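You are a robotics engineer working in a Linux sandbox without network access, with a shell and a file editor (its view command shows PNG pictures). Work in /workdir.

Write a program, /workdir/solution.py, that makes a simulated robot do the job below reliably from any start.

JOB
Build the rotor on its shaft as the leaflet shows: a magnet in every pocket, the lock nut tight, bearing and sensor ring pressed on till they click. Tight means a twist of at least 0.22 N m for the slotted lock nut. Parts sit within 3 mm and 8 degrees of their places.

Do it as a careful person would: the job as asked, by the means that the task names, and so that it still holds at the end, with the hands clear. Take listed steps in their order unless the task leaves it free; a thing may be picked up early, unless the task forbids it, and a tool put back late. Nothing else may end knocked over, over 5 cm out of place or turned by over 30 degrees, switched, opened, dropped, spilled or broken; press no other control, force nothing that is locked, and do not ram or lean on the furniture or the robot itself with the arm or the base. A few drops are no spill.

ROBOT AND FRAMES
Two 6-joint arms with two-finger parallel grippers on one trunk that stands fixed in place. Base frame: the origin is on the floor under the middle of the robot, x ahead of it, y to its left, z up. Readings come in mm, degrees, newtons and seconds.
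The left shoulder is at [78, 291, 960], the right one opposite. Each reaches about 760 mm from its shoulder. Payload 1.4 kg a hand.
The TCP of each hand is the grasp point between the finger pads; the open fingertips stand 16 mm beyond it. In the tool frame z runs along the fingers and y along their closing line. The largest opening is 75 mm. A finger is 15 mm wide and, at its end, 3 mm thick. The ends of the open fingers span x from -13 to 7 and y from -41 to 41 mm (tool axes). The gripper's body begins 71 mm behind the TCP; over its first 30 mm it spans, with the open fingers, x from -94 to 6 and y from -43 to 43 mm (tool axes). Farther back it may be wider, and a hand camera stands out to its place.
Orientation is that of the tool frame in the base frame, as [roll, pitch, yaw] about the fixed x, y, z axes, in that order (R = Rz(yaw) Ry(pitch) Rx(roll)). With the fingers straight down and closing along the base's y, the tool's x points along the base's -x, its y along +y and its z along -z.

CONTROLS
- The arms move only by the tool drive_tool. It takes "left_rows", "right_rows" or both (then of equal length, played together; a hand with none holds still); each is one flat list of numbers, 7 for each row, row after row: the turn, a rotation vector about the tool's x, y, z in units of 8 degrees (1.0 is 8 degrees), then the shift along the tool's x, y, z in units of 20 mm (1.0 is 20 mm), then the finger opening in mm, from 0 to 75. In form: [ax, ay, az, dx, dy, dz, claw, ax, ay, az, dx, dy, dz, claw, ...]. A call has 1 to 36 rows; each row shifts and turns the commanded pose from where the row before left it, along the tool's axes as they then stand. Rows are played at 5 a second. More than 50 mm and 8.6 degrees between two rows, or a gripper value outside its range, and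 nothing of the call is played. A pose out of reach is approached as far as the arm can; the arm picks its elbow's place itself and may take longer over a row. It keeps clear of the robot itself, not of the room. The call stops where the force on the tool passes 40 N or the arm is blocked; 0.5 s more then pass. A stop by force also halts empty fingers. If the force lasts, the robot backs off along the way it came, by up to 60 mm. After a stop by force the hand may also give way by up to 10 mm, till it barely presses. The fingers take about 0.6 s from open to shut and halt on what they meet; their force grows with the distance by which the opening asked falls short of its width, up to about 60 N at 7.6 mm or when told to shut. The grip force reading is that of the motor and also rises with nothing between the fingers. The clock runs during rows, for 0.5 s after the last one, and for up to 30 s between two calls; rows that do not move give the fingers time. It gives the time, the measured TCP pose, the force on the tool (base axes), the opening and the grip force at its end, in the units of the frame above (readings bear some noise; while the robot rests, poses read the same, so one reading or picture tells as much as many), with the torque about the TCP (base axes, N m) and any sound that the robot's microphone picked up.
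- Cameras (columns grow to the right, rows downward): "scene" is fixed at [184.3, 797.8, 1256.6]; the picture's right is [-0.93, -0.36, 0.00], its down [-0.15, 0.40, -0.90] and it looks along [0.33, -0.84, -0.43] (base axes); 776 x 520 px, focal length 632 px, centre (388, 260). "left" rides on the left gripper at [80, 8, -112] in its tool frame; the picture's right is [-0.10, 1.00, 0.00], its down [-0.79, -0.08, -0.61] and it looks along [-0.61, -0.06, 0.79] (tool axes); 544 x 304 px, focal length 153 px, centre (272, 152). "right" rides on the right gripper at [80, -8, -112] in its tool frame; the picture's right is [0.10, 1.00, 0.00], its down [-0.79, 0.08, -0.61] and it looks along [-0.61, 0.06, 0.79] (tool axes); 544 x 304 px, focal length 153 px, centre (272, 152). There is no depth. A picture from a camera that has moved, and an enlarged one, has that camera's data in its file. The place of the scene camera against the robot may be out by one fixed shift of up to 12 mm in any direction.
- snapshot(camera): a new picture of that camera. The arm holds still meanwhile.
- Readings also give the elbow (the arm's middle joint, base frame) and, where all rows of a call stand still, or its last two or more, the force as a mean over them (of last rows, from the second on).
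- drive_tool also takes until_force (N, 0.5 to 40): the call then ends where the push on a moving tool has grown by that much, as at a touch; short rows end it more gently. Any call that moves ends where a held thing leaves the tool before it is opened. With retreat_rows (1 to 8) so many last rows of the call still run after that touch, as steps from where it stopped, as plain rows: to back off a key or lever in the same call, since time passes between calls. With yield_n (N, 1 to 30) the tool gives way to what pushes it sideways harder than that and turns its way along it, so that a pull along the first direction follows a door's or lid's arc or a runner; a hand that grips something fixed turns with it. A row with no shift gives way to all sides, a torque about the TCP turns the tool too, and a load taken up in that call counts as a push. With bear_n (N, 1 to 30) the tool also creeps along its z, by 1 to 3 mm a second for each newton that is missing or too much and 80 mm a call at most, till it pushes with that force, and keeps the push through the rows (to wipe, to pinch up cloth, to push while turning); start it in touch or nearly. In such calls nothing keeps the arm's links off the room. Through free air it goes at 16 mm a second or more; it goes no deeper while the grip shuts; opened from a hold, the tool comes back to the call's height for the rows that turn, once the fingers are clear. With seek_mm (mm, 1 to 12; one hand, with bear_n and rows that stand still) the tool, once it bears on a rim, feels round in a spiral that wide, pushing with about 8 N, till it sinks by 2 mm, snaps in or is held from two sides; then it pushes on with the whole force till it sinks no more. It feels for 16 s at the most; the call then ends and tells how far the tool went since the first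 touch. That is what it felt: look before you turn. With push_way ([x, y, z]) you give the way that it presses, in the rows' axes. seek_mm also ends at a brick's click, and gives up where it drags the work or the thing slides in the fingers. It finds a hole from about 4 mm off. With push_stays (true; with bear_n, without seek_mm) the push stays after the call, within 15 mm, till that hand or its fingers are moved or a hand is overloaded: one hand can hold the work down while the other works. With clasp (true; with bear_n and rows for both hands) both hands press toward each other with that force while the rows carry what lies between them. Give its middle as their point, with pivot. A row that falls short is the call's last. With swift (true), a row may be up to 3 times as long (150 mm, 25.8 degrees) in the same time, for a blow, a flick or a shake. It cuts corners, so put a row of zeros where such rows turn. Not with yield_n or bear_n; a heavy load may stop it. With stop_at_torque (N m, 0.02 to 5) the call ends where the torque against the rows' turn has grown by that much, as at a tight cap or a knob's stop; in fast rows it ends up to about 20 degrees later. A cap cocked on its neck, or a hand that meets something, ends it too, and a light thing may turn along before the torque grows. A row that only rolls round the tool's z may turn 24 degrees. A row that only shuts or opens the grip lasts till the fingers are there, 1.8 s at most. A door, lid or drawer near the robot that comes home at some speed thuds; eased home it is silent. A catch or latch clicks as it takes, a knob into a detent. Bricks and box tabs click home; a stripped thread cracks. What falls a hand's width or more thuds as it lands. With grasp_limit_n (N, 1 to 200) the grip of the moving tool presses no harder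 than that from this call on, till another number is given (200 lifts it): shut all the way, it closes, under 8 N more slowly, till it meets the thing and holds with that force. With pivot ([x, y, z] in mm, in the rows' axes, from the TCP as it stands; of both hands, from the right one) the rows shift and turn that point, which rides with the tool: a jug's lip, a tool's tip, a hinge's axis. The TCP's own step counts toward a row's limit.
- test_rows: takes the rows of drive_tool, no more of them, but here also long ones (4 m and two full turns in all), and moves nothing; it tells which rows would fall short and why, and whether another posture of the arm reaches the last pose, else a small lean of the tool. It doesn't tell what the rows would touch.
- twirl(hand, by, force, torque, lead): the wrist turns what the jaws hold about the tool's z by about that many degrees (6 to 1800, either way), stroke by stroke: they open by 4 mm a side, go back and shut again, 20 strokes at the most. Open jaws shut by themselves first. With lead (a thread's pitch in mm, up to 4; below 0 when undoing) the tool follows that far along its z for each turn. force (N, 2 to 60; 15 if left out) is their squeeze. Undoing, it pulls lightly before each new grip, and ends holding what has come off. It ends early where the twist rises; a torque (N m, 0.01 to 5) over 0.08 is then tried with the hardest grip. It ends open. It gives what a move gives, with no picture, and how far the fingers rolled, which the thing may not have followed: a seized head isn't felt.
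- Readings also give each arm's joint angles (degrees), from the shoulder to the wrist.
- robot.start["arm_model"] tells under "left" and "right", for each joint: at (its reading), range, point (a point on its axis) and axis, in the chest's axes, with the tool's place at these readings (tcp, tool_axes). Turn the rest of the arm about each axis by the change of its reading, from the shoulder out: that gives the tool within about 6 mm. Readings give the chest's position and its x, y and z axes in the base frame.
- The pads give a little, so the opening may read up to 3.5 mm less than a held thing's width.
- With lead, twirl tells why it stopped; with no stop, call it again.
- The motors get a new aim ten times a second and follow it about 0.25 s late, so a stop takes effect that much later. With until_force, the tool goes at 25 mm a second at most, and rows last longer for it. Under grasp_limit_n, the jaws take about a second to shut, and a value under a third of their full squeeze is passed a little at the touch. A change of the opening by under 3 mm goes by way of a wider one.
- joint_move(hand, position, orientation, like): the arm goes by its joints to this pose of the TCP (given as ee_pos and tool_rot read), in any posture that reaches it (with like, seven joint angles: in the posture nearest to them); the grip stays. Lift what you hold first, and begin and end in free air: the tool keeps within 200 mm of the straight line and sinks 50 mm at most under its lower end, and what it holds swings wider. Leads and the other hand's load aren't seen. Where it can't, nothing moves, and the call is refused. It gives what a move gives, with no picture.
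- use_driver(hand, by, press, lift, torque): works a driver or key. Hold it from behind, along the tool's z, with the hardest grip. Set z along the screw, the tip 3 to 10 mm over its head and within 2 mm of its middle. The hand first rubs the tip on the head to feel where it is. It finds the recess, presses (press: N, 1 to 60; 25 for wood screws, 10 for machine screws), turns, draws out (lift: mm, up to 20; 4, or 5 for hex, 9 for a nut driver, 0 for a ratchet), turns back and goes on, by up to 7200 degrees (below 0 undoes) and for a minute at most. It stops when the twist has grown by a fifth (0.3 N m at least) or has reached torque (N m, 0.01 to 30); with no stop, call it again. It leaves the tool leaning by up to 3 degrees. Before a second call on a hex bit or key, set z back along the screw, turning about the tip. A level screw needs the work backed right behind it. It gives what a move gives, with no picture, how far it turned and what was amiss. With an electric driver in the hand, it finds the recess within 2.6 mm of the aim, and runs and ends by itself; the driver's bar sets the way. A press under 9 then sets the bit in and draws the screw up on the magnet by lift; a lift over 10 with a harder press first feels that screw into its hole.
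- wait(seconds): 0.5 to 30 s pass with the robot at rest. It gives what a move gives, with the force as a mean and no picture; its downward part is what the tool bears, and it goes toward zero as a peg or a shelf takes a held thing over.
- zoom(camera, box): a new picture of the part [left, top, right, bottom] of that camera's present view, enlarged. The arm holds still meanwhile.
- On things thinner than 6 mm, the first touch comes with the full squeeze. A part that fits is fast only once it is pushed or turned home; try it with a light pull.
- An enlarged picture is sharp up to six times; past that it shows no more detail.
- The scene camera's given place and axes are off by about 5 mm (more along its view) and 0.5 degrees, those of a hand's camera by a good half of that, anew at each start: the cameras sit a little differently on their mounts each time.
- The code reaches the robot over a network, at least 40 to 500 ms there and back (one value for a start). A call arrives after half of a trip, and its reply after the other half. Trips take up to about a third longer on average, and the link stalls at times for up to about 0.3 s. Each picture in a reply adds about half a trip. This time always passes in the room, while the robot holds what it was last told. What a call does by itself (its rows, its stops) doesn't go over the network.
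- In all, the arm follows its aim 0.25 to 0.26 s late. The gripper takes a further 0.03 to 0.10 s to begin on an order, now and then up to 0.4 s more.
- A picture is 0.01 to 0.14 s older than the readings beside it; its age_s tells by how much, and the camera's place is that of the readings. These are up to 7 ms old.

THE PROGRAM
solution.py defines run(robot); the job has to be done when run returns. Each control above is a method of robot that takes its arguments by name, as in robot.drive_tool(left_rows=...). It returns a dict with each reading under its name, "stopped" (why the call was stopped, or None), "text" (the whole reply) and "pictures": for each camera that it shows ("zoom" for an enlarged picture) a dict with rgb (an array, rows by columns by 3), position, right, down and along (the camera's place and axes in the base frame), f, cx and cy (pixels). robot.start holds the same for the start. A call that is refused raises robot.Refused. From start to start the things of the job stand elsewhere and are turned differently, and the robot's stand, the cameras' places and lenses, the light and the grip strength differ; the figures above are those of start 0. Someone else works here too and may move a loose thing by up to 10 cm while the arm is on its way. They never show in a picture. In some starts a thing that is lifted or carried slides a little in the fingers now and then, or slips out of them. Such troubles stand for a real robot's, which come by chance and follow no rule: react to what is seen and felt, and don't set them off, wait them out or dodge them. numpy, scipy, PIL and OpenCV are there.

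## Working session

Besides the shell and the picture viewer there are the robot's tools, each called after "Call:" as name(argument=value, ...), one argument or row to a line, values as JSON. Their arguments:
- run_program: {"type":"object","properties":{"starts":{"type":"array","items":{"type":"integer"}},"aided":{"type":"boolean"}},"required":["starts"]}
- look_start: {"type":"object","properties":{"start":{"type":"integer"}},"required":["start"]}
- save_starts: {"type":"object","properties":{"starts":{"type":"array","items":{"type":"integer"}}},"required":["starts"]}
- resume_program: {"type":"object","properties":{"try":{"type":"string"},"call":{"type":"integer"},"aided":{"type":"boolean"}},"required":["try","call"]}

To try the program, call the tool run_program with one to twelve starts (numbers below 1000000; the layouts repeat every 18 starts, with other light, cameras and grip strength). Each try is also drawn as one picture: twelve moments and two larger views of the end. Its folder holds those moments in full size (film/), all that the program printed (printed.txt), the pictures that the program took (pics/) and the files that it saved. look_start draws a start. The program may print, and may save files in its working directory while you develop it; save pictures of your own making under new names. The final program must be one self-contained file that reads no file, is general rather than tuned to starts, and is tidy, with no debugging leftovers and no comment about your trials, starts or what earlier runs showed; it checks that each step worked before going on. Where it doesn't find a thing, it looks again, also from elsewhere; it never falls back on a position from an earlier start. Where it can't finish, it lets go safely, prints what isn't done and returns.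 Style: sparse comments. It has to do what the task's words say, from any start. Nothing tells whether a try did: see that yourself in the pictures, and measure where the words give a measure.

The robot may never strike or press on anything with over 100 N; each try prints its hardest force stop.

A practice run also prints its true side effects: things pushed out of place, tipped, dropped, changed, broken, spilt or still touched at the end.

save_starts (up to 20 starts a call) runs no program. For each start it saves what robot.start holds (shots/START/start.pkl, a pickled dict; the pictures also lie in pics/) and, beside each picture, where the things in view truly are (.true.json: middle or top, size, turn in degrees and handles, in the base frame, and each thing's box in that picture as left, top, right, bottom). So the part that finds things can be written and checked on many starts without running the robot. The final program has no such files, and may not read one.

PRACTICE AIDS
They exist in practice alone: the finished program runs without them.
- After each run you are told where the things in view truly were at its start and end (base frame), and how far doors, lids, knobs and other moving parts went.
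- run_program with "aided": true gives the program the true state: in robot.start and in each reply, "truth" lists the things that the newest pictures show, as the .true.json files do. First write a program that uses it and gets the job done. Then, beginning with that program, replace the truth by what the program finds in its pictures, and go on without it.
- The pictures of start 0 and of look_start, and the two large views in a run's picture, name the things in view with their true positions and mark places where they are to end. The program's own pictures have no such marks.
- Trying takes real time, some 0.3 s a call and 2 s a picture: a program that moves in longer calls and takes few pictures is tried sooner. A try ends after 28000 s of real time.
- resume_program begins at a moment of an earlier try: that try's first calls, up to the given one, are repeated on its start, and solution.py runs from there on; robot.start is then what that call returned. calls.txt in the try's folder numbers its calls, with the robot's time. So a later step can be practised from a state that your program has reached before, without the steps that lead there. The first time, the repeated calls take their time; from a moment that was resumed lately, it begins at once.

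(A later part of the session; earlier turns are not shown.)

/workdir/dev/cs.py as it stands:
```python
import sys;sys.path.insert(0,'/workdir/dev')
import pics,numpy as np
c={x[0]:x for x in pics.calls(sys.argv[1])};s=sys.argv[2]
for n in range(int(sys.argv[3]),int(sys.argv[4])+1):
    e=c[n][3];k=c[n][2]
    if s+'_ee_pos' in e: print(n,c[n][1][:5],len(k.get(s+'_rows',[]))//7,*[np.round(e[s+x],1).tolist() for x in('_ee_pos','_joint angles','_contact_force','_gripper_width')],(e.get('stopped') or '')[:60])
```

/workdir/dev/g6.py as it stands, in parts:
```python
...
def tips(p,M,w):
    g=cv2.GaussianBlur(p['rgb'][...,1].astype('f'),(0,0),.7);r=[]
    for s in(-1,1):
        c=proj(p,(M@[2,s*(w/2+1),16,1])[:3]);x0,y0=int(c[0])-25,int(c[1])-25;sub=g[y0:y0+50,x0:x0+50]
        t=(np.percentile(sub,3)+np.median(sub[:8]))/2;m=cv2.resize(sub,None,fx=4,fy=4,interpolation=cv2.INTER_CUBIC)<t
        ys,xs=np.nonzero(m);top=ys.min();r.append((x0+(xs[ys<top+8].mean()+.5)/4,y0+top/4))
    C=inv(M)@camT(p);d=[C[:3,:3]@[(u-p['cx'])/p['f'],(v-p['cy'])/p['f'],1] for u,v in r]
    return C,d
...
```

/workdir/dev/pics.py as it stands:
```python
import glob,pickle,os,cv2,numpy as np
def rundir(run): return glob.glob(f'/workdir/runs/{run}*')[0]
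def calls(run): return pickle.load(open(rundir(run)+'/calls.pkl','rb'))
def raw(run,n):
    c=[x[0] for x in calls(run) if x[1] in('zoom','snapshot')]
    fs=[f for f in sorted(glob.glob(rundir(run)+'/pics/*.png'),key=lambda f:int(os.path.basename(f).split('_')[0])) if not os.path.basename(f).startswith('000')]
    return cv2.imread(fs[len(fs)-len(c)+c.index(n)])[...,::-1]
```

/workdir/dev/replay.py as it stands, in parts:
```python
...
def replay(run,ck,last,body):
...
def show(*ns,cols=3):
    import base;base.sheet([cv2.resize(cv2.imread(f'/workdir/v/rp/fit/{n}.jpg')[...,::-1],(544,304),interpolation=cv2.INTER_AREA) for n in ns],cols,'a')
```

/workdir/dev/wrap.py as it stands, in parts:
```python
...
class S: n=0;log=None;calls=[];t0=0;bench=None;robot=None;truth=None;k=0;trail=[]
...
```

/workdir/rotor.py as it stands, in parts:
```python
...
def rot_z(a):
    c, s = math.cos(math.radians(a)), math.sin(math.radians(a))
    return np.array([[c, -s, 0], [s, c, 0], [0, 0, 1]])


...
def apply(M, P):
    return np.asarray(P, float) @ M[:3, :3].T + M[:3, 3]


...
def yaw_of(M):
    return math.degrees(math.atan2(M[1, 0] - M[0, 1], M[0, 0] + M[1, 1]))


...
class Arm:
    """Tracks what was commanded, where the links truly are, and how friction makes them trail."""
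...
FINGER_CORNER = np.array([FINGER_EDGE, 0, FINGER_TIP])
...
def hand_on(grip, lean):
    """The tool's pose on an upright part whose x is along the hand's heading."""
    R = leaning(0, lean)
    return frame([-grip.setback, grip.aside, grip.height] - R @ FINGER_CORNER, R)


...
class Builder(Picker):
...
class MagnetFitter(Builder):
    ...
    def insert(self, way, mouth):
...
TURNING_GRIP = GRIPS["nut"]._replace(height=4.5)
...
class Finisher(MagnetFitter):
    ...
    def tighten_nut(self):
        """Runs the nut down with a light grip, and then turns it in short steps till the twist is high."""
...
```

```bash
cd /workdir; cat src/k_fallen.py
```

```text
# ---------------------------------------------------------------- things that have fallen or been moved

ATTITUDES = [rot_z(yaw) @ rot_y(pitch) @ rot_x(roll)
             for pitch, step in ((0, 15), (15, 15), (30, 15), (45, 15), (60, 30), (75, 45), (90, 180))
             for roll in range(0, 180, step) for yaw in range(0, 360 if pitch % 90 else 180, 15)]
TIPS = [twist([0, 0, 0, *rot_z(a)[:2, 0] * tilt, 0]) for tilt in (8, 16, 25, 35) for a in range(0, 360, 30)]
HOLES = {"tray": [apply(M, lattice((-3, 3), (-9, 9), [TRAY_HEIGHT - M[2, 3]])) for M in TRAY_SLOTS],
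         "stack": [rim[:, :3] for rim in pocket_rims(26)]}
STANCES = (-41, 56)
SURE = 0.68


def strangeness(view, parts, leaflet):
    """For each pixel, how unlike the level face under it (table, tray, base or stack) it is; low on other known things."""
    logs = np.log(cv2.GaussianBlur(view.rgb, (0, 0), 1.0) + 8)
    colour = np.dstack([logs.mean(2), logs[..., 0] - logs[..., 1], logs[..., 2] - logs[..., 1]])
    known, table = 0, 1
    faces = np.full(colour.shape[:2], table, np.uint8)

    def paint(M, points, label, grow=1):
        P = apply(M, points)
        if (apply(inv(view.camera), P)[:, 2] > 10).all():
            hull = cv2.convexHull(view.project(P).clip(-9999, 9999).astype(np.int32))
            cv2.fillConvexPoly(faces, hull, label)
            cv2.polylines(faces, [hull], True, known, grow)

    paint(leaflet, Leaflet.face.corners, known, 5)
    solids = [(part, solid, solid.points()) for part in parts for solid in part.shape.solids]
    for label, (part, solid, P) in enumerate(sorted(solids, key=lambda s: apply(s[0].pose, s[2])[:, 2].max()), 2):
        paint(part.pose, P, known, 6)
        if np.ptp(P[:, 0]) > 50:
            paint(part.pose, P[P[:, 2] > P[:, 2].max() - 0.1], label, 6)
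            for hole in HOLES.get(part.kind, []):
                paint(part.pose, hole, known, 3)
    for hand, M in view.blockers[:1]:
        for hull, shift in hand.pieces:
            paint(M, hull.corners + shift, known, 6)
    strange = np.ones(faces.shape, np.float32)
    for label in np.unique(faces[faces != known]):
        mask = (faces == label) & (colour[..., 1] < -0.1 if label == table else True)
        if mask.sum() > 300:
            unlike = norm((colour - np.median(colour[mask], 0)) / [0.5 if label == table else 0.25, 0.09, 0.09], axis=2)
            strange = np.where((faces == label) | (label == table), np.minimum(strange, (unlike - 0.5) * 1.5), strange)
    return np.where(faces == known, strange.clip(0, 0.4), strange.clip(0, 1)).astype(np.float32)


def gleam(views, maps, M, blockers):
    """How strange a magnet at this pose looks; a face that mirrors the ground counts for little."""
    normals = np.repeat(np.vstack([np.eye(3), -np.eye(3)]), 27, 0)
    inner = np.tile(lattice(*[(-0.6, 0, 0.6)] * 3), (6, 1))
    P = apply(M, np.where(normals, normals, inner) * MAGNET_SIZE / 2 + MAGNET_MIDDLE)
    areas, normals = 1 / (abs(normals) @ MAGNET_SIZE), normals @ M[:3, :3].T
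    total = np.array([0.0, 1e-6])
    for view, strange in zip(views, maps):
        rays, uv = P - view.camera[:3, 3], view.project(P)
        facing = -(rays * normals).sum(1)
        weights = areas * facing.clip(0) / norm(rays, axis=1) * np.where(rays[:, 2] + 2 * facing * normals[:, 2] > 0, 1, 0.1)
        weights *= view.inside(uv) & ~view.blocked(P, view.blockers + blockers, 0)
        total += weights @ view.sample(strange, uv), weights.sum()
    return total[0] / total[1]


def strange_places(views, maps, P, blockers):
    """Those of the points round which all the views show something strange."""
    total, count = np.zeros(len(P)), np.zeros(len(P))
    for view, strange in zip(views, maps):
        uv, blur = view.project(P), 4 * view.f / norm(P.mean(0) - view.camera[:3, 3])
        seen = view.inside(uv) & ~view.blocked(P, view.blockers + blockers, 0)
        total += seen * np.log(np.concatenate([view.sample(cv2.GaussianBlur(strange, (0, 0), blur), part)
                                               for part in np.array_split(uv, len(uv) // 30000 + 1)]) + 0.05)
        count += seen
    score = np.exp(total / np.maximum(count, 1)) * (count >= 2) * (0.7 + 0.1 * count)
    for _ in range(4):
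        best = P[score.argmax()]
        if score.max() > 0.45:
            yield P[(norm(P - best, axis=1) < 12) & (score > 0.85 * score.max())].mean(0)
        score[norm(P[:, :2] - best[:2], axis=1) < 16] = 0


def magnet_guesses(views, maps, centre):
    """The poses near this centre whose edges suit all the views best."""
    offsets, tables = lattice(range(-7, 8), range(-7, 8), range(-9, 10)), []
    for view, strange in zip(views, maps):
        uv, k = view.project(centre[None])[0], 1.6 * norm(centre - view.camera[:3, 3]) / view.f
        if view.inside(uv):
            warp = np.c_[k * np.eye(2), 63.5 - k * (uv - 0.5)]
            rgb = cv2.warpAffine(cv2.GaussianBlur(view.rgb, (0, 0), 0.35 / k), warp, (128, 128), borderMode=cv2.BORDER_REPLICATE)
            cx, cy = 64 + k * (view.centre - uv)
            small = View({"rgb": rgb, "f": view.f * k, "cx": cx, "cy": cy}, view.camera)
            edges = np.array(small.responses()) * (0.3 + 0.7 * cv2.dilate(cv2.warpAffine(strange, warp, (128, 128)), None))
            windows = np.lib.stride_tricks.sliding_window_view(np.pad(edges, ((0, 0), (24, 24), (24, 24))), (49, 49), (1, 2))
            tables.append((small, windows, (small.project(centre + offsets) - 40).round().astype(int).clip(0, 48)))
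    guesses = []
    for R in ATTITUDES:
        M, total = frame(centre, R) @ frame(-MAGNET_MIDDLE), np.zeros(len(offsets))
        for small, windows, shifts in tables:
            uv, n, _, _ = small.trace(SHAPES["magnet"], M)
            bins = np.round(np.arctan2(n[::2, 1], n[::2, 0]) * 8 / math.pi).astype(int) % 8
            total += windows[bins, uv[::2, 1].astype(int), uv[::2, 0].astype(int)].mean(0)[shifts[:, 1], shifts[:, 0]]
        guesses.append((total.max(), frame(offsets[total.argmax()]) @ M))
    return [M for _, M in sorted(guesses, key=lambda g: -g[0])[:25]]


def agreement(views, shape, M, sigma, blockers, least=0):
    """Fits a pose to all the views; gives the share of edges that each, taken alone, bears out, their surplus and the pose."""
    M = refine(views, shape, M, M, sigma, blockers, (7, 5, 3, 3)).pose
    fits = [refine([view], shape, M, M, [0.7, 0.7, 0.7, 1, 1, 1], blockers, (3, 2, 2)) for view in views]
    matched, count = sum(f.score * f.count for f in fits), max(least, 1, sum(f.count for f in fits))
    return matched / count, matched - 0.45 * count, M


def supported(P, parts):
    """Whether a body with these surface points could rest so, on the table or on the parts."""
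    gaps = [(P[:, 2] - TABLE, 3.5)] + [(solid.distance(apply(inv(p.pose), P)), 10 if p.kind in HOLES else 3.5)
                                       for p in parts for solid in p.shape.solids]
    feet = (P - P.mean(0))[np.min([gap for gap, _ in gaps], 0) < 2.5] @ np.array([rot_z(a)[0] for a in range(0, 360, 30)]).T
    return all(gap.min() > -deepest for gap, deepest in gaps) and feet.max(0, initial=-99).min() > -4


def stance_of(grip):
    """The lean at which the hand would hold the part upright."""
    return math.degrees(math.atan2(-grip[0, 2], -grip[2, 2]))


def stands(grip, leeway=0.0):
    return abs(grip[1, 2]) < 0.5 and STANCES[0] - leeway < stance_of(grip) < STANCES[1] + leeway


def bases(part, grip):
    """Frames, in the held part's axes, on which it can rest."""
    middle, across = UP * part.shape.height / 2, np.cross(grip[1, :3], UP)
    axes = np.eye(3) if part.kind == "magnet" else np.array([UP, across / norm(across)])
    for up in np.vstack([axes, -axes]):
        yield frame(middle + up * ((part.shape.cloud() - middle) @ up).min(), Rotation.align_vectors([up], [UP])[0].as_matrix())


class Tidier(Finisher):

    def views_of(self, arm, spot, radius, sides=(-50, 0, 50)):
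        """Pictures of a spot from several sides, made to agree about a tray that lies there."""
        cloud, views, out = self.obstacles(), [], bearing_from(arm.side, spot)
        floor = min(self.floor(spot), TABLE + self.top())
        trays = [t for t in self.all("tray") if not t.lost and norm(t.spot - spot) < 110]
        stations = sorted(itertools.product(range(30, 250, 15), (5, 20, 35), (95, 140, 185)), key=lambda s: s[0] + 3 * s[1] + s[2])
        for turn in sides:
            for back, lean, height in stations:
                M = frame([*spot, floor + height] - rot_z(out + turn)[:, 0] * back, leaning(out + turn, lean))
                if margin(arm.solve(M)) > 3 and self.clearance(M, 75, cloud) > 14:
                    self.travel(arm, arm.solve(M), 75)
                    views.append(self.look(arm.side, padded(np.array([[*spot, TABLE + 10], [*spot, floor + 15]]), radius)))
                    break
        for view, tray in itertools.product(views, trays[:1]):
            seen = self.sight_tray(view, tray, 12)
            if seen is not None and view is views[0]:
                self.move_tray(tray, seen)
            elif seen is not None:
                view.camera = tray.pose @ inv(seen) @ view.camera
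        return views

    def guess_magnet(self, magnet, views, spot, span):
        """The likeliest pose of a loose magnet near the spot, after its score."""
        near = [p for p in self.standing() if norm(p.spot - spot) < 190]
        blockers, maps = [(p.shape, p.pose) for p in near], [strangeness(view, near, self.leaflet) for view in views]

        def rated(M, sigma, bonus=0.0):
            score, _, M = agreement(views, magnet.shape, M, sigma, blockers, 200)
            vain = sum(norm(apply(M, MAGNET_MIDDLE) - earlier) < 5 for earlier in magnet.finds)
            return score * gleam(views, maps, M, blockers) + bonus - 0.05 * vain, M

        def rested(M):
            k = np.argmax(abs(M[2, :3]))
            middle, R = apply(M, MAGNET_MIDDLE), rot(np.degrees(np.cross(M[:3, k], UP * np.sign(M[2, k])))) @ M[:3, :3]
            return frame([*middle[:2], self.floor(middle[:2]) + MAGNET_SIZE[k] / 2], R) @ frame(-MAGNET_MIDDLE)

        slots = [tray.pose @ slot for tray in near if tray.kind == "tray" for slot in TRAY_SLOTS]
        slots = [M for M in slots if all(norm(p.spot - M[:2, 3]) > 5 for p in near if p.kind == "magnet")]
        options = [(rated(M, [0.6, 0.6, 0.5, 3, 4, 2], 0.1)[0], M) for M in slots]
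        top = int(self.top()) if norm(spot - self.fixture.spot) < 80 else 12
        across = range(-span, span + 1, 3)
        grid = lattice(across, across, [*range(2, 33, 3), *range(top - 1, top + 16, 3)]) + [*spot, TABLE]
        grid = grid[self.off_table(grid[:, :2]) < -3]
        for centre in strange_places(views, maps, grid, blockers) if len(grid) else ():
            if any(score > SURE for score, _ in options):
                break
            loose = [rated(M, [3, 3, 3, 10, 10, 10]) for M in magnet_guesses(views, maps, centre)]
            lying = [rested(M) for _, M in sorted(loose, key=lambda o: -o[0])[:8]]
            loose += [rated(M, spread(M, 3, 0.7, 0.3, 10), 0.08) for M in lying]
            options += [(score, M) for score, M in loose if supported(apply(M, magnet.shape.cloud()), near)]
        return max(options, key=lambda o: o[0], default=(0, None))

    def guess_round(self, part, views, spot, span):
        """The likeliest pose of a round part near the spot, after its score: upright, on its side, upside down or aslant."""
        shape, blockers = part.shape, self.blockers()
        ends = [np.eye(4)] + [turned_over(shape.height)] * (part.kind == "stack")
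        on_side = frame(UP * shape.radius, rot_y(90)) @ frame(-UP * shape.height / 2)
        rests = [(end, shape.symmetry) for end in ends] + [(on_side, 360)]
        starts = [(upright(*spot, z) @ rest, span, [inv(rest) @ turn @ rest for turn in turns(period or 8, 8)])
                  for z in {TABLE, min(self.floor(spot), TABLE + 26)} for rest, period in rests]
        if norm(spot - self.fixture.spot) < 45:
            starts += [(self.fixture.pose @ frame(UP * z), 4, turns(shape.symmetry, 8)) for z in np.arange(self.top(), SHAFT_TOP + 2, 5)]
        least = 0.5 * len(shape.fixed)

        def likeliest(starts, views_used):
            fits = [locate(view, shape, M, spread(M, reach, 3, 1, 8), reach, variants, blockers, 5)
                    for view in views_used for M, reach, variants in starts]
            return max((agreement(views, shape, f.pose, spread(f.pose, 5, 4, 1, 4), blockers, least) for f in fits), key=lambda o: o[1])

        _, _, M = likeliest(starts, views[::2])
        score, evidence, M = likeliest([(M @ end, 4, turns(shape.symmetry, 8)) for end in ends], views)
        for view in views:
            tipped = locate(view, shape, M, [6, 6, 6, 6, 6, 8], 12, TIPS, blockers, 6)
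            other = agreement(views, shape, tipped.pose, [5, 5, 5, 5, 5, 5], blockers, least)
            if other[0] > score + 0.08 and other[1] > evidence:
                score, evidence, M = other
        return (score + 0.55 - LEAST_SCORE.get(part.kind, 0.62)) * (self.off_table(Part(part.kind, M).spot) < 0), M

    def examine(self, arm, part, spot, least):
        """Looks for a lost part near the spot. A doubtful find counts only if closer views from other sides repeat it."""
        guess, size = (self.guess_magnet, 10) if part.kind == "magnet" else (self.guess_round, part.shape.radius)
        before, earlier = np.eye(4), 0
        for span, sides in ((54, (-50, 0, 50)), (21, (-75, -25, 25, 75)), (21, (-60, 0, 60))):
            views = self.views_of(arm, spot, 0.8 * span + size, sides)
            score, M = guess(part, views, spot, span) if views else (0, None)
            note("GUESS" if not earlier else "AGAIN", part.kind, score, M is not None and (Part(part.kind, M).middle, M[2, :3]))
            if score < least - 0.06:
                return False
            shift = part.shape.solids[0].distance(apply(inv(before) @ M, part.shape.cloud())).max()
            if score > SURE or shift < 3.5 and score + earlier > 2 * least:
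                self.note_found(part, part.turned_up(M))
                return True
            before, earlier, spot = M, score, Part(part.kind, M).spot
        return False

    def note_found(self, part, pose):
        part.pose = pose if tilt_of(pose) > 5 else levelled(pose, pose[2, 3])
        part.finds.append(part.middle)
        note("FOUND", part.kind, part.middle, pose[2, :3])
        for tray in self.all("tray"):
            if part.kind == "magnet" and (abs(apply(inv(tray.pose), part.middle)[:2]) < [52, 80]).all():
                part.tray, part.slot = tray, inv(tray.pose) @ part.pose
        at = inv(self.fixture.pose) @ part.pose
        if part.kind in ("disc", "stack") and norm(at[:2, 3]) < 5 and at[2, 3] < self.top() + 1.5 and not part.askew:
            part.pose, part.built = self.fixture.pose @ frame(UP * self.top()), True

    def leads(self, part):
        """Spots at which to look for a lost part, the likeliest first."""
        def by_distance(spots):
            return sorted(spots, key=lambda spot: norm(spot - part.spot))

        yield part.spot
        size, votes = 8 if part.kind == "magnet" else part.shape.radius, []
        for k, camera in enumerate(self.viewpoints()):
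            if k == 0:
                for arm in self.arms.values():
                    self.park(arm)
            votes.append(self.strays(camera))
            stray = (np.min(votes, 0) < 0) & (np.sum(votes, 0) < 0) & (self.off_table(GRID) < -4)
            yield from by_distance(peaks(annulus_mean(stray.astype(np.float32), 0, size), 0.4, 45))
            if k == 2:
                places = [apply(t.pose, [0, y, 0])[:2] for t in self.all("tray") for y in (-35, 35)]
                yield from by_distance(places + [self.fixture.spot + rot_z(a)[:2, 0] * 45 for a in range(0, 360, 90)])

    def find_tray(self, tray):
        magnets = [m for m in self.parts if m.tray is tray]
        self.parts = [p for p in self.parts if p not in magnets]
        try:
            pose = next((M for camera in self.viewpoints() for M in self.search(camera, "tray", self.look(camera))), None)
        finally:
            self.parts += magnets
        if pose is not None:
            turn = wrap(yaw_of(pose) - yaw_of(tray.pose), 180)
            self.move_tray(tray, upright(*pose[:2, 3], TABLE, yaw_of(tray.pose) + turn))
        return pose is not None

    def find(self, part, least):
        if part.kind == "tray":
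            return self.find_tray(part)
        if part.kind == "magnet" and norm(part.spot - self.fixture.spot) < 45 and self.all("stack", True):
            stack, arm = self.top_stack(), min(self.arms.values(), key=self.parked)
            for k in stack.empty:
                if self.filled(arm, stack, k):
                    self.note_filled(part, stack, k)
                    return True
        examined = []
        for spot in self.leads(part):
            if all(norm(spot - other) > 15 for other in examined):
                examined.append(spot)
                arms = sorted(self.arms.values(), key=lambda arm: norm(spot - SHOULDER[arm.side][:2]))
                if any(self.examine(arm, part, spot, least) for arm in arms[:2 if norm(spot - self.fixture.spot) < 60 else 1]):
                    return True
        return False

    def holds(self, part, pose, cloud, standing_only=False):
        """Ways to take a part in any attitude with a level closing line, each with the part's pose foot first."""
        shape, usual = part.shape, GRIPS[part.kind]
        middle, lowest = apply(pose, UP * shape.height / 2), apply(pose, shape.cloud())[:, 2].min()
        if part.kind == "magnet":
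            axes = [(pose[:3, k], MAGNET_SIZE[k]) for k in range(3) if abs(pose[2, k]) < 0.6]
        else:
            axes = [(rot_z(a)[:, 0], usual.width) for a in range(0, 180, 15)] + [(np.cross(UP, pose[:3, 2]), usual.width)]
            axes = [(axis, width) for axis, width in axes if abs(axis @ pose[:3, 2]) < 0.1 * norm(axis)]
        for (axis, width), sign, lean in itertools.product(axes, (1, -1), range(10, 61, 5)):
            heading = math.degrees(math.atan2(-sign * axis[0], sign * axis[1]))
            R = leaning(heading, lean)
            M = part.turned_up(pose, -R[:, 2])
            at_once = stands(R.T @ M[:3, :3])
            if not at_once and (standing_only or part.kind != "magnet" and lean < 45):
                continue
            corner = apply(M, UP * (usual.height + 3)) if at_once and part.kind == "magnet" else middle
            x, y, z = (np.r_[corner[:2], max(corner[2] - 3.5, lowest - 0.3)] - M[:3, 3]) @ rot_z(heading)
            grip = usual._replace(width=width, opening=min(75, width + 14), height=z, setback=-x, aside=y)
            for arm in self.arms.values():
                way = Way(0, arm, lean, grip, heading)
                cost = self.strain(arm, hand_at(M, way), heading, HOVER)
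                if cost < math.inf:
                    cost += self.crowding(raised(hand_at(M, way), 1.5), grip.opening, cloud, -0.5)
                    cost += max(0.0, -30 - stance_of(R.T @ M[:3, :3])) / 5 if at_once else 20 - lean / 10
                    yield way._replace(cost=cost + 40 * axis[2] ** 2 + repeats(way, part.tried)), M

    def put_aside(self, arm):
        """Stands the held part on a clear spot; one that is held badly for that is laid where it can be taken better."""
        part, cloud = arm.held, self.obstacles()
        rests = [None] if stands(arm.grip, 4) else [b for b in bases(part, arm.grip) if stands(arm.grip @ b, 8)]
        options = [(math.inf, None, None)]
        for spot, heading, base in itertools.product(self.free_spots(part), range(0, 360, 15), rests):
            place = upright(*spot, TABLE, heading)
            M = place @ inv(headed(arm.grip if base is None else arm.grip @ base))
            cost = self.strain(arm, M, heading, 35)
            if cost < math.inf:
                cost += self.crowding(raised(M, 3), min(arm.width + 14, 75), cloud, -3)
                if base is not None:
                    cost += min((way.cost for way, _ in self.holds(part, M @ arm.grip, cloud, True)), default=50)
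            options.append((cost, place, base))
        cost, place, base = min(options, key=lambda o: o[0])
        if cost == math.inf:
            raise Trouble(f"there is no room to put a {part.kind} down")
        note("ASIDE", cost, untwist(place), base is not None, stance_of(arm.grip))
        self.set_down(arm, place, base)

    def set_right(self, part):
        way, pose = min(self.holds(part, part.pose, self.obstacles(part)), key=lambda o: o[0].cost, default=(None, None))
        if way is None or way.cost == math.inf:
            part.lose()
            raise Trouble(f"a {part.kind} has fallen where no hand can take it")
        note("HOLD", way.cost, way.arm.side, way[2:])
        part.pose = pose
        if part.tray:
            part.slot = inv(part.tray.pose) @ pose
        if self.approach(part, way):
            self.grab(part, way)
            self.put_aside(way.arm)

    def clear_early(self):
        """Moves parts away that could hardly be taken once the rotor stands on the shaft."""
        rotor = apply(self.fixture.pose, Cylinder(29, COLLAR, THREAD_START).points())
        for part in self.parts:
            if part.kind in GRIPS and not (part.built or part.tray) and norm(part.spot - self.fixture.spot) < 200:
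                self.drag_clear(part)
                later = self.ways(part.kind, part.pose, np.vstack([self.obstacles(part), rotor]))
                now = min(self.ways_out(part).values(), key=lambda way: way.cost, default=None)
                if now and cheapest(later) > now.cost + 5:
                    note("EARLY", part.kind)
                    way = self.approach(part, now)
                    if way:
                        self.grab(part, way)
                        self.put_aside(way.arm)

    def free_hands(self):
        for arm in self.arms.values():
            if not self.parked(arm):
                if not arm.held and arm.width > 0.8:
                    arm.send([arm.rest()] * 3, [min(75.0, max(arm.width + 14, 27))] * 3)
                arm.rise(self.headroom((arm.pose @ arm.grip if arm.held else arm.pose)[:3, 3]))
            if arm.held:
                self.put_aside(arm)

    def tidy(self):
        """After a trouble: frees the hands, finds what is lost, and sets right what has fallen over."""
        self.free_hands()
        for part in list(self.parts):
            if part.lost and not (self.find(part, 0.43) or self.find(part, 0.35)):
                raise Hopeless(f"a {part.kind} was not found again")
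            part.lost = False
        for part in self.parts * 4:
            if part.askew and not part.built and part.kind != "tray":
                self.set_right(part)
```

```bash
cd /workdir; sed -n 196,235p runs/053_start168/log.txt | cut -c1-200; python3 dev/cs.py 053_start168 left 580 600; echo; grep -n "TROUBLE" runs/053_start175/log.txt; grep -n -B12 -A6 "593\] TROUBLE" runs/053_start175/log.txt | cut -c1-200
```

```text
[538] NUT 124.53082115524035
[540] torque 0.09 29.2
[543] NUT 124.25289981672938
[545] torque 0.1 28.9
[548] NUT 124.00537590280953
[550] torque 0.09 29.0
[553] NUT 123.74425867118407
[555] torque 0.08 28.8
[558] NUT 123.33879533596735
[560] torque 0.09 28.4
[563] NUT 123.08869568403554
[565] torque 0.08 29.1
[568] NUT 122.70455776139158
[570] torque 0.09 28.5
[573] NUT 122.50920219129091
[575] torque 0.08 28.1
[578] NUT 122.19513880928173
[580] torque 0.08 28.9
[583] NUT 121.89556386624031
[585] torque 0.12 28.6
[588] NUT 121.61108443311446
[590] torque 0.09 28.5
[593] NUT 121.23368979871645
[594] TEXT drive_tool stopped in row 3 (left hand): the held thing left the tool; the commanded pose is now the measured one | left joints allow a turn about the tool's z of: [180.0, -60.0] / stopped 
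[594] TROUBLE the left arm was stopped | real 1087 sim 1155
[594] CHECKPOINT  real 1087
[596] STEP tightening the nut | real 1089 sim 1158
[596] CHECKPOINT  real 1089
[596] TURN left 40 22.423064541024814 -87.57693545897519
[602] NUT 121.27430779269014
[604] torque 0.11 29.2
[607] NUT 120.99184974160778
[609] torque 0.1 28.2
[612] NUT 120.67651545423848
[614] torque 0.07 29.1
[617] NUT 120.40723743552633
[619] torque 0.1 28.3
[622] NUT 120.03029122981036
[624] torque 0.09 28.7
[627] NUT 119.76642986049455
580 drive 20 [530.1, 5.8, 881.4] [25.7, 52.6, 0.0, 54.7, 49.4, 56.7, -56.2] [-5.1, 0.9, -1.2] 28.9 
581 drive 3 [529.6, 5.1, 881.6] [25.9, 52.6, 0.0, 54.6, 49.5, 56.7, -56.3] [-0.2, -0.1, 1.0] 43.8 
582 drive 20 [516.6, -9.3, 888.0] [41.2, 52.3, 0.0, 54.1, 50.7, 125.7, 54.9] [-3.6, 4.3, -0.2] 43.8 
584 drive 3 [517.8, -10.4, 889.5] [41.3, 52.8, 0.0, 53.0, 51.3, 126.1, 55.5] [-2.0, 3.6, -0.1] 28.6 
585 drive 20 [531.1, 6.0, 886.9] [25.6, 52.6, 0.0, 53.4, 50.6, 56.5, -55.8] [-4.9, 1.5, 0.6] 28.6 
586 drive 3 [531.6, 6.0, 887.1] [25.6, 52.6, 0.0, 53.3, 50.6, 56.4, -56.5] [-3.1, 0.1, -0.6] 44.4 
587 drive 20 [517.5, -9.3, 888.7] [41.1, 52.4, 0.0, 53.7, 50.8, 125.7, 55.1] [-4.5, 4.7, -1.0] 44.4 
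589 drive 3 [516.9, -10.8, 889.1] [41.3, 52.8, 0.0, 52.9, 51.5, 126.0, 55.3] [-3.7, 3.7, 0.5] 28.4 
590 drive 20 [530.4, 7.7, 884.5] [25.6, 52.6, 0.0, 53.8, 50.5, 57.1, -55.9] [-5.8, 1.0, -2.7] 28.5 
591 drive 3 [531.9, 5.6, 888.0] [25.6, 52.6, 0.0, 53.2, 50.5, 56.5, -56.3] [-4.7, 1.1, -1.0] 44.8 
592 drive 20 [517.4, -8.8, 888.4] [41.1, 52.3, 0.0, 54.2, 50.5, 125.8, 55.0] [-3.9, 3.4, -0.9] 44.8 
594 drive 3 [512.3, -11.5, 892.7] [41.8, 52.4, 0.0, 52.8, 52.6, 126.1, 55.2] [-1.5, -0.7, 3.9] 13.9 stopped in row 3 (left hand): the held thing left the tool; 
595 drive 3 [512.0, -11.8, 893.2] [41.8, 52.4, 0.0, 52.7, 52.7, 126.1, 55.2] [2.6, -2.5, 1.3] 28.1 
596 drive 7 [513.0, -12.4, 925.9] [41.8, 53.5, 0.0, 43.2, 61.1, 126.1, 55.2] [-3.7, 4.1, -0.4] 28.1 
597 drive 16 [525.0, 1.2, 923.0] [33.1, 36.2, 0.0, 77.1, 24.6, 91.0, -0.7] [-1.8, 0.3, 0.3] 44.0 
598 joint 0 [525.0, 1.3, 923.1] [33.1, 36.2, 0.0, 77.1, 24.6, 91.0, -0.7] [-1.6, 0.6, -0.2] 44.0 
600 drive 7 [522.4, -1.9, 890.0] [33.5, 38.0, 0.0, 81.9, 18.3, 90.8, -1.0] [-0.2, 0.5, 0.4] 44.0 

29:[112] TROUBLE a stack is not where it was | real 253 sim 196
223:[593] TROUBLE the left arm was stopped | real 1022 sim 1067
211-[567] NUT 123.59057225036497
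212-[569] torque 0.07 28.5
213-[572] NUT 123.30808850431674
214-[574] torque 0.07 28.9
215-[577] NUT 123.0877401371057
216-[579] torque 0.07 28.0
217-[582] NUT 122.74950810358644
218-[584] torque 0.06 28.8
219-[587] NUT 122.52071801751913
220-[589] torque 0.1 28.8
221-[592] NUT 121.99595168856422
222-[593] TEXT drive_tool stopped in row 1 (left hand): the held thing left the tool; the commanded pose is now the measured one | left joints allow a turn about the tool's z of: [180.0, -60.0] / stop
223:[593] TROUBLE the left arm was stopped | real 1022 sim 1067
224-[593] CHECKPOINT  real 1022
225-[595] STEP tightening the nut | real 1024 sim 1070
226-[595] CHECKPOINT  real 1024
227-[595] TURN left 40 22.49114621035836 -87.50885378964165
228-[601] NUT 122.17314473781698
229-[603] torque 0.07 28.8
```

```bash
cd /workdir; grep -n "STEP tight" runs/053_start1*/log.txt | cut -c1-100; cat dev/wrap.py | head -120
```

```text
runs/053_start166/log.txt:222:[627] STEP tightening the nut | real 1156 sim 1258
runs/053_start167/log.txt:205:[593] STEP tightening the nut | real 977 sim 1080
runs/053_start168/log.txt:193:[530] STEP tightening the nut | real 896 sim 976
runs/053_start168/log.txt:222:[596] STEP tightening the nut | real 1089 sim 1158
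runs/053_start169/log.txt:204:[561] STEP tightening the nut | real 983 sim 1071
runs/053_start170/log.txt:227:[542] STEP tightening the nut | real 1071 sim 1207
runs/053_start172/log.txt:210:[560] STEP tightening the nut | real 932 sim 964
runs/053_start174/log.txt:204:[581] STEP tightening the nut | real 1026 sim 1076
runs/053_start175/log.txt:202:[546] STEP tightening the nut | real 891 sim 948
runs/053_start175/log.txt:225:[595] STEP tightening the nut | real 1024 sim 1070
"""dev harness: logs calls, draws fits, keeps checkpoints"""
import sys,os,time,pickle,json,traceback,io,glob
sys.path.insert(0,'/workdir');sys.path.insert(0,'/workdir/dev')
import numpy as np,cv2
import rotor
np.set_printoptions(precision=2,suppress=True,linewidth=220)
class S: n=0;log=None;calls=[];t0=0;bench=None;robot=None;truth=None;k=0;trail=[]
def log(*a):
    print(f'[{S.n}]',*a,file=S.log,flush=True)
class Proxy:
    def __init__(s,r): s._r=r;s.start=r.start;s.Refused=r.Refused
    def __getattr__(s,name):
        if name.startswith('_'): raise AttributeError(name)
        f=getattr(s._r,name)
        def call(**k):
            t=time.time();S.n+=1
            try:r=f(**k)
            except Exception as e: log('REFUSED',name,e);raise
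            e={a:b for a,b in r.items() if a!='pictures'}
            if r.get('pictures'): e['pictures']={c:{a:b for a,b in p.items() if a!='rgb'} for c,p in r['pictures'].items()}
            if r.get('truth'): S.truth=r['truth']
            S.calls.append((S.n,name,k,e,time.time()-t))
            if r.get('heard'): log('HEARD',r['heard'])
            if r.get('stopped') or 'reach' in r.get('text','') or 'ound' in r.get('text',''): log('TEXT',name,r.get('stopped'),'|',' / '.join(l for l in r['text'].split('\n') if not l.startswith(('left_','right_','chest','time_s')))[:400])
            return r
        return call
class P(pickle.Pickler):
    def persistent_id(s,o):
        if isinstance(o,Proxy):return 'robot'
        if isinstance(o,rotor.Shape) and name_of(o)!='Shape': return name_of(o)
class U(pickle.Unpickler):
    def persistent_load(s,i): return S.robot if i=='robot' else rotor.FIXTURE if i=='fixture' else rotor.SHAPES[i] if i in rotor.SHAPES else getattr(rotor,i)
def checkpoint(b,tag=''):
    os.makedirs('ck',exist_ok=True);P(open(f'ck/{S.n}.pkl','wb')).dump(b);log('CHECKPOINT',tag,'real %.0f'%(time.time()-S.t0))
def restore(run,n):
    S.n=n;b=U(open(glob.glob(f'/workdir/runs/{run}*/ck/{n}.pkl')[0],'rb')).load()
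    l,r=b.arms['left'],b.arms['right'];l.other,r.other=r,l
    for a in (l,r): a.__dict__.setdefault('clicked',False)
    for p in b.parts: p.__dict__.setdefault('lost',False);p.__dict__.setdefault('tried',[])
    b.__class__=rotor.Job
    return b
def draw(view,items,k=2):
    im=cv2.resize(np.clip(view.rgb,0,255).astype('uint8'),None,fx=k,fy=k,interpolation=cv2.INTER_CUBIC)
    for shape,M,bl,col in items:
        for a in view.trace(shape,M,bl)[0]: cv2.circle(im,(int(a[0]*k),int(a[1]*k)),1,col,-1)
    return im
def name_of(shape): return 'fixture' if shape is rotor.FIXTURE else ([k for k,v in rotor.SHAPES.items() if v is shape]+[k for k,v in vars(rotor).items() if v is shape]+[type(shape).__name__])[0]
def hook():
    loc=rotor.locate
    def locate(view,shape,prior,sigma,span,variants=None,blockers=(),keep=3):
        f=loc(view,shape,prior,sigma,span,variants,blockers,keep)
        log('  fit',name_of(shape),'%.2f'%f.score,f.count,rotor.untwist(np.linalg.inv(prior)@f.pose))
        view.__dict__.setdefault('drawn',{})[name_of(shape),tuple((f.pose[:3,3]/15).round())]=(shape,f.pose,blockers,(255,0,0) if f.score>.5 else (255,255,0))
        os.makedirs('fit',exist_ok=True);cv2.imwrite(f'fit/{view.__dict__.setdefault("num",S.n)}.jpg',draw(view,view.drawn.values())[...,::-1],[1,85])
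        S.k+=1;P(open(f'fit/{view.num}_{S.k}.pkl','wb')).dump((dict(f=view.f,cx=view.centre[0],cy=view.centre[1]),view.camera,view.blockers,shape,prior,sigma,span,variants,blockers,keep,f))
        return f
    rotor.locate=locate;rotor.note=log
    fol=rotor.Arm.follow
    def follow(s,path,*a,**k):
        q0=s.joints;r=fol(s,path,*a,**k);g=np.atleast_2d(path)[-1]
        S.trail.append((s.side,s.q.copy(),s.aim-s.q+s.sag(s.q),s.way.copy(),s.joints-q0,s.weight,k.get('learn',True)));log('  mv',s.side[0],'dq',(g-q0).round(1),'err',s.joints-g,'mm',s.pose[:3,3]-s.pose_at(g)[:3,3]);return r
    rotor.Arm.follow=follow
def main(robot,body):
    S.log=open('log.txt','w');S.t0=time.time();S.robot=Proxy(robot);S.n=0;S.calls=[]
    rotor.note=log
    try: body(S.robot)
    except Exception: t=traceback.format_exc();log(t);print(t[-150:])
    pickle.dump(S.trail,open('trail.pkl','wb'));S.trail=[];pickle.dump(S.calls,open('calls.pkl','wb'));print('calls',S.n,'real %.0f'%(time.time()-S.t0),'in calls %.0f'%sum(c[4] for c in S.calls))
```

```bash
cd /workdir; cat > dev/nutlog.py <<'E'
import sys;sys.path.insert(0,'/workdir/dev')
from replay import *
run,ck,last=sys.argv[1],int(sys.argv[2]),int(sys.argv[3])
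m=Builder.measure;fi=Arm.fingers
st={}
def m2(b,arm,part):
    h,F=m(b,arm,part);st['F']=F;st['h']=h;return h,F
def f2(arm,o,limit=None):
    if o==0:
        at=inv(st['F'])@arm.pose;tips=apply(at,[FINGER_CORNER+[0,s*15,0] for s in(-1,1)]);c=apply(at,FINGER_CORNER)
        loc=rot_z(-yaw_of(at@inv(hand_on(TURNING_GRIP,40))))@c
        print(S.n,'h %.1f'%st['h'],'corner',loc-[0,0,st['h']],'tips',tips[:,2]-st['h'],end=' ')
    fi(arm,o,limit)
    if o==0: print('after',apply(inv(st['F'])@arm.pose,FINGER_CORNER)[2].round(1)-round(st['h'],1),arm.width)
Builder.measure=m2;Arm.fingers=f2
replay(run,ck,last,lambda b:b.tighten_nut())
E
python3 dev/nutlog.py 053_start168 530 595 | cut -c1-150; echo; python3 dev/nutlog.py 053_start175 546 595| cut -c1-150; echo;  python3 dev/nutlog.py 053_start166 627 700| cut -c1-150
```

```text
538 h 124.5 corner [-6.53  0.09  2.98] tips [3.02 2.94] after 3.0999999999999943 29.2
543 h 124.3 corner [-4.7  -0.53  5.3 ] tips [5.38 5.22] after 5.500000000000014 28.9
548 h 124.0 corner [-4.94 -0.18  4.8 ] tips [4.85 4.75] after 5.300000000000011 29.0
553 h 123.7 corner [-4.39  0.65  2.98] tips [2.97 2.99] after 3.299999999999997 28.8
558 h 123.3 corner [-5.61 -0.58  6.49] tips [6.57 6.41] after 6.1000000000000085 28.4
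563 h 123.1 corner [-4.78  0.48  6.05] tips [6.1  5.99] after 6.5 29.1
568 h 122.7 corner [-4.79  1.69  7.07] tips [7.18 6.96] after 7.6000000000000085 28.5
573 h 122.5 corner [-5.    0.58  6.41] tips [6.49 6.32] after 7.5 28.1
578 h 122.2 corner [-4.5   1.93  1.63] tips [1.6  1.66] after 1.8999999999999915 28.9
583 h 121.9 corner [-7.04  1.91  6.1 ] tips [6.19 6.01] after 7.599999999999994 28.6
588 h 121.6 corner [-6.04  1.48  7.36] tips [7.49 7.22] after 7.800000000000011 28.4
593 h 121.2 corner [-5.78  2.23  7.34] tips [7.46 7.22] 

552 h 124.5 corner [-5.02  1.47  4.33] tips [4.47 4.18] after 5.199999999999989 28.8
557 h 124.2 corner [-5.14  2.02  4.76] tips [4.9  4.62] after 6.200000000000003 28.9
562 h 123.9 corner [-6.2   1.14  3.9 ] tips [4.05 3.74] after 4.699999999999989 28.9
567 h 123.6 corner [-5.25  0.72  4.84] tips [4.98 4.71] after 5.099999999999994 28.5
572 h 123.3 corner [-6.01 -0.1   5.59] tips [5.73 5.46] after 5.8999999999999915 28.9
577 h 123.1 corner [-6.18 -0.32  4.25] tips [4.34 4.16] after 6.400000000000006 28.0
582 h 122.7 corner [-6.56 -0.28  5.74] tips [5.82 5.65] after 5.799999999999997 28.8
587 h 122.5 corner [-8.24  0.41 -2.  ] tips [-2.01 -1.99] after -1.4000000000000057 28.9
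592 h 122.0 corner [-6.18 -0.67 11.27] tips [11.52 11.02] 

633 h 124.6 corner [-4.62  1.63  2.11] tips [2.11 2.1 ] after 2.200000000000003 28.7
638 h 124.2 corner [-4.02  1.64  3.53] tips [3.57 3.5 ] after 5.1000000000000085 28.8
643 h 123.8 corner [-4.16  1.32  3.55] tips [3.64 3.47] after 5.1000000000000085 28.7
648 h 123.4 corner [-3.28  0.44  4.83] tips [4.96 4.71] after 4.0 28.5
653 h 123.1 corner [-2.43  1.03  3.96] tips [4.04 3.87] after 5.400000000000006 28.8
658 h 122.7 corner [-3.41  0.86  3.34] tips [3.44 3.23] after 5.200000000000003 28.5
663 h 122.2 corner [-2.46  0.41  5.08] tips [5.18 4.98] after 5.599999999999994 28.8
668 h 121.8 corner [-1.87  0.41  4.98] tips [5.03 4.93] after 5.700000000000003 29.0
673 h 121.4 corner [-2.8   0.07  4.52] tips [4.58 4.46] after 5.5 28.5
678 h 121.1 corner [-2.34  0.16  5.82] tips [5.88 5.75] after 5.800000000000011 28.9
683 h 120.8 corner [-1.64  0.8   4.69] tips [4.82 4.57] after 6.200000000000003 28.8
688 h 120.4 corner [-2.65  1.31  5.08] tips [5.12 5.05] after 5.099999999999994 28.4
693 h 120.0 corner [-2.02  1.43  4.07] tips [4.06 4.07] after 4.200000000000003 28.7
698 h 119.7 corner [-1.76  0.52  3.41] tips [3.48 3.34] after 3.5999999999999943 28.2
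```

```bash
cd /workdir; python3 dev/cs.py 053_start175 left 576 595 | cut -c1-140; python3 dev/nutlog.py 053_start175 546 595 >/dev/null; grep -E "^\[(58[2-9]|59.)\]" v/rp/log.txt | cut -c1-170; python3 - <<'E'
import sys;sys.path.insert(0,'/workdir/dev')
from replay import *
show(577,582,587,592,cols=2)
E
```

```text
576 drive 20 [517.5, -10.6, 888.0] [40.5, 51.9, 0.0, 54.4, 50.1, 123.2, 55.1] [-3.1, 5.0, -1.0] 44.2 
578 drive 3 [518.4, -10.0, 890.1] [40.5, 52.6, 0.0, 52.7, 51.7, 123.7, 55.5] [-2.1, 2.7, 0.4] 28.0 
579 drive 20 [529.9, 7.0, 890.7] [24.9, 51.3, 0.0, 55.7, 48.8, 54.1, -56.0] [-4.8, 0.6, -0.5] 28.0 
580 drive 3 [528.8, 7.4, 889.7] [24.9, 51.4, 0.0, 55.7, 49.2, 54.1, -56.6] [-5.7, 1.5, -0.8] 44.3 
581 drive 20 [517.4, -10.6, 889.2] [40.6, 51.9, 0.0, 54.3, 50.4, 123.4, 55.2] [-4.1, 3.7, -0.6] 44.3 
583 drive 3 [517.4, -10.4, 889.2] [40.6, 51.9, 0.0, 54.2, 50.5, 123.5, 55.3] [-2.7, 2.8, -0.3] 28.8 
584 drive 20 [530.0, 7.7, 889.4] [25.0, 51.7, 0.0, 55.0, 49.5, 54.6, -56.1] [-6.4, 1.9, -0.1] 28.8 
585 drive 3 [529.8, 7.0, 889.7] [25.0, 51.8, 0.0, 54.8, 49.7, 54.3, -56.4] [-5.2, 1.1, -0.1] 44.2 
586 drive 20 [515.5, -10.3, 881.2] [40.6, 52.3, 0.0, 55.1, 49.8, 123.1, 55.3] [-2.4, 3.3, -1.5] 44.2 
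588 drive 3 [514.5, -10.8, 881.6] [40.7, 52.4, 0.0, 54.8, 50.4, 123.3, 55.8] [-1.9, 2.6, -1.0] 28.9 
589 drive 20 [529.6, 10.2, 882.1] [24.9, 52.1, 0.0, 55.6, 49.3, 55.1, -56.4] [-5.0, 1.8, -1.3] 28.8 
590 drive 3 [526.9, 9.9, 882.3] [24.9, 52.1, 0.0, 55.6, 50.0, 54.3, -56.8] [-5.3, 1.1, -0.6] 43.8 
591 drive 20 [517.3, -10.5, 893.8] [40.6, 50.9, 0.0, 55.1, 49.8, 123.4, 55.2] [-4.2, 3.6, -0.6] 43.8 
593 drive 3 [513.4, -10.4, 897.1] [41.1, 51.1, 0.0, 54.0, 51.8, 124.5, 55.4] [-0.6, 0.0, 3.4] 6.5 stopped in row 1 (left hand): the held thi
594 drive 3 [512.7, -11.8, 897.8] [41.2, 51.0, 0.0, 53.9, 51.8, 124.4, 55.4] [1.0, -1.9, -0.7] 27.3 
595 drive 7 [512.5, -10.8, 932.2] [41.2, 51.4, 0.0, 45.5, 59.8, 124.4, 55.4] [-4.3, 5.0, -0.8] 27.3 
[582]   fit Shape 0.73 170 [ 0.2   0.51 -0.74 -0.47  0.06  0.  ]
[582]   fit nut 0.74 135 [ -0.05  -0.    -0.34   0.06  -0.02 -18.33]
[582] NUT 122.74950810358644
[584]   mv l dq [  15.3    0.7   -0.8    0.2  -69.2 -112. ] err [-0.09 -0.86  1.58 -0.97  0.66  0.96] mm [-1.63  1.46 -0.44]
[584] torque 0.06 28.8
[586]   mv l dq [-15.    0.2  -0.6   0.4  69.1 111.3] err [-0.21  0.06  1.1  -0.38 -0.59  0.06] mm [-4.42 -1.01 -6.73]
[587]   fit Shape 0.74 152 [-0.67 -0.42 -0.88 -0.61  0.15 -0.  ]
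[587]   fit nut 0.73 136 [ -0.03  -0.    -0.23  -0.07   0.02 -17.53]
[587] NUT 122.52071801751913
[589]   mv l dq [  15.5   -0.2   -0.6   -0.1  -69.  -112.5] err [-0.06 -0.11  1.48 -0.96  1.14  0.67] mm [-1.2   3.14 -7.23]
[589] torque 0.1 28.8
[591]   mv l dq [-15.2  -0.5  -0.4  -0.4  69.1 111.7] err [-0.21 -0.69 -0.08  0.37 -0.26  0.05] mm [-1.61 -2.15  6.09]
[592]   fit Shape 0.73 171 [-0.55 -1.1  -1.09 -0.78  0.17  0.  ]
[592]   fit nut 0.74 137 [ -0.1   -0.18  -0.53  -0.03  -0.06 -15.9 ]
[592] NUT 121.99595168856422
[593] TEXT drive_tool stopped in row 1 (left hand): the held thing left the tool; the commanded pose is now the measured one | left joints allow a turn about the tool's z
[593] TROUBLE the left arm was stopped
```

View /workdir/v/a.png

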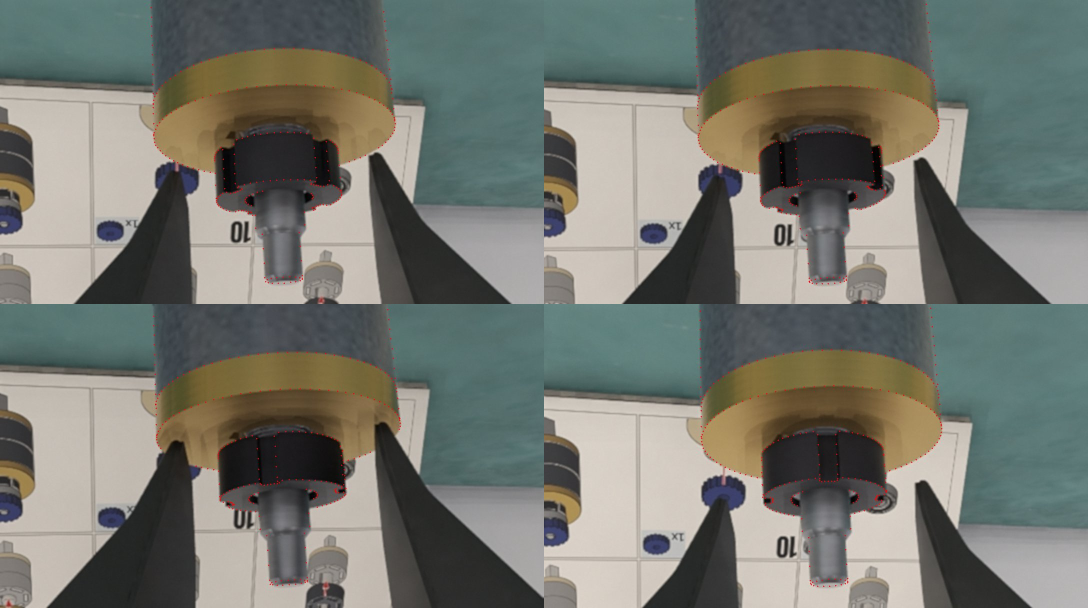

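```bash
cd /workdir; python3 - <<'E'
import glob,re
for f in sorted(glob.glob('/workdir/runs/05[13]*/log.txt')):
    step=None;n=0;out=[]
    for l in open(f):
        if ' STEP ' in l:
            if n>6: out.append((step,n))
            step=l.split('|')[0].strip();n=0
        if re.match(r'\[\d+\] at ',l): n+=1
    if n>6: out.append((step,n))
    print(f.split('/')[-2],out)
E
grep -B6 -A8 "328\] TEXT" runs/053_start167/log.txt | cut -c1-220; grep -B6 -A8 "112\] TEXT" runs/053_start174/log.txt | cut -c1-220
```

```text
051_start140 []
051_start141 []
051_start142 [('[323] STEP upper stack', 7)]
051_start143 [('[639] STEP bearing', 8)]
051_start144 []
051_start146 [('[671] STEP sensor ring', 7)]
051_start147 []
051_start156 []
053_start166 []
053_start167 []
053_start168 [('[666] STEP bearing', 7)]
053_start169 []
053_start170 []
053_start172 [('[106] STEP lower stack', 7), ('[309] STEP upper stack', 7)]
053_start174 []
053_start175 [('[676] STEP bearing', 21)]
[310] STEP upper stack | real 545 sim 573
[310] CHECKPOINT  real 545
[310] PLAN stack 11.045587086378646 left 50 58.0 -78.97667822012073 -30.128844633908543 False
[313] PLAN stack 10.962975894036935 left 50 58.0 -78.95360001570398 -30.128844633908543 False
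[321] width 57.6
[325] at [  4.08   0.31 160.88  -0.44   0.41  -0.01]
[328] TEXT drive_tool stopped in row 6 (left hand): the arm was blocked; the commanded pose is now the measured one | left joints allow a turn about the tool's z of: [120.0, -110.0] / stops so far: 1 / stopped in row 6 (
[329] TROUBLE the left arm was stopped | real 580 sim 610
[329] CHECKPOINT  real 580
[331] ASIDE 0.002187017552817161 [405. 285. 740.   0.   0.   0.] False 50.98721064440667
[337] STEP upper stack | real 595 sim 628
[337] CHECKPOINT  real 595
[337] PLAN stack 8.247206059274415 left 50 58.0 -9.505315514610501 -40.12884463390854 False
[345] width 57.2
[349] at [  7.     0.52 160.1   -0.22   0.66  -0.37]
[100] at [  0.24   0.43 108.04   0.42   0.    -0.15]
[104] SEAT 51.0 51.13373632351568
[104] STEP lower stack | real 261 sim 200
[104] CHECKPOINT  real 261
[104] PLAN stack 1.8705573409949 left 40 58.0 21.819342616357122 -39.94940028090652 False
[111] width 57.1
[112] TEXT drive_tool stopped in row 10 (left hand): the arm was blocked; the commanded pose is now the measured one | left joints allow a turn about the tool's z of: [130.0, -100.0] / stops so far: 1 / stopped in row 10
[116] at [  0.94   0.41 168.69   0.37  -0.05  -0.1 ]
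[118] at [  2.11   2.41 138.22  -0.18   0.24  -0.16]
[120] at [ -0.3    0.7  123.34   0.57  -0.77   0.03]
[122] at [  0.16   0.62 108.89   0.48   0.19   0.13]
[126] SEAT 59.0 59.21299056436885
[126] STEP 6 lower magnets | real 298 sim 240
[126] CHECKPOINT  real 298
[126] PLAN magnet 5.360860626366475 left 40 16.6 -17.116374936701323 0.050599719093469275 False
```

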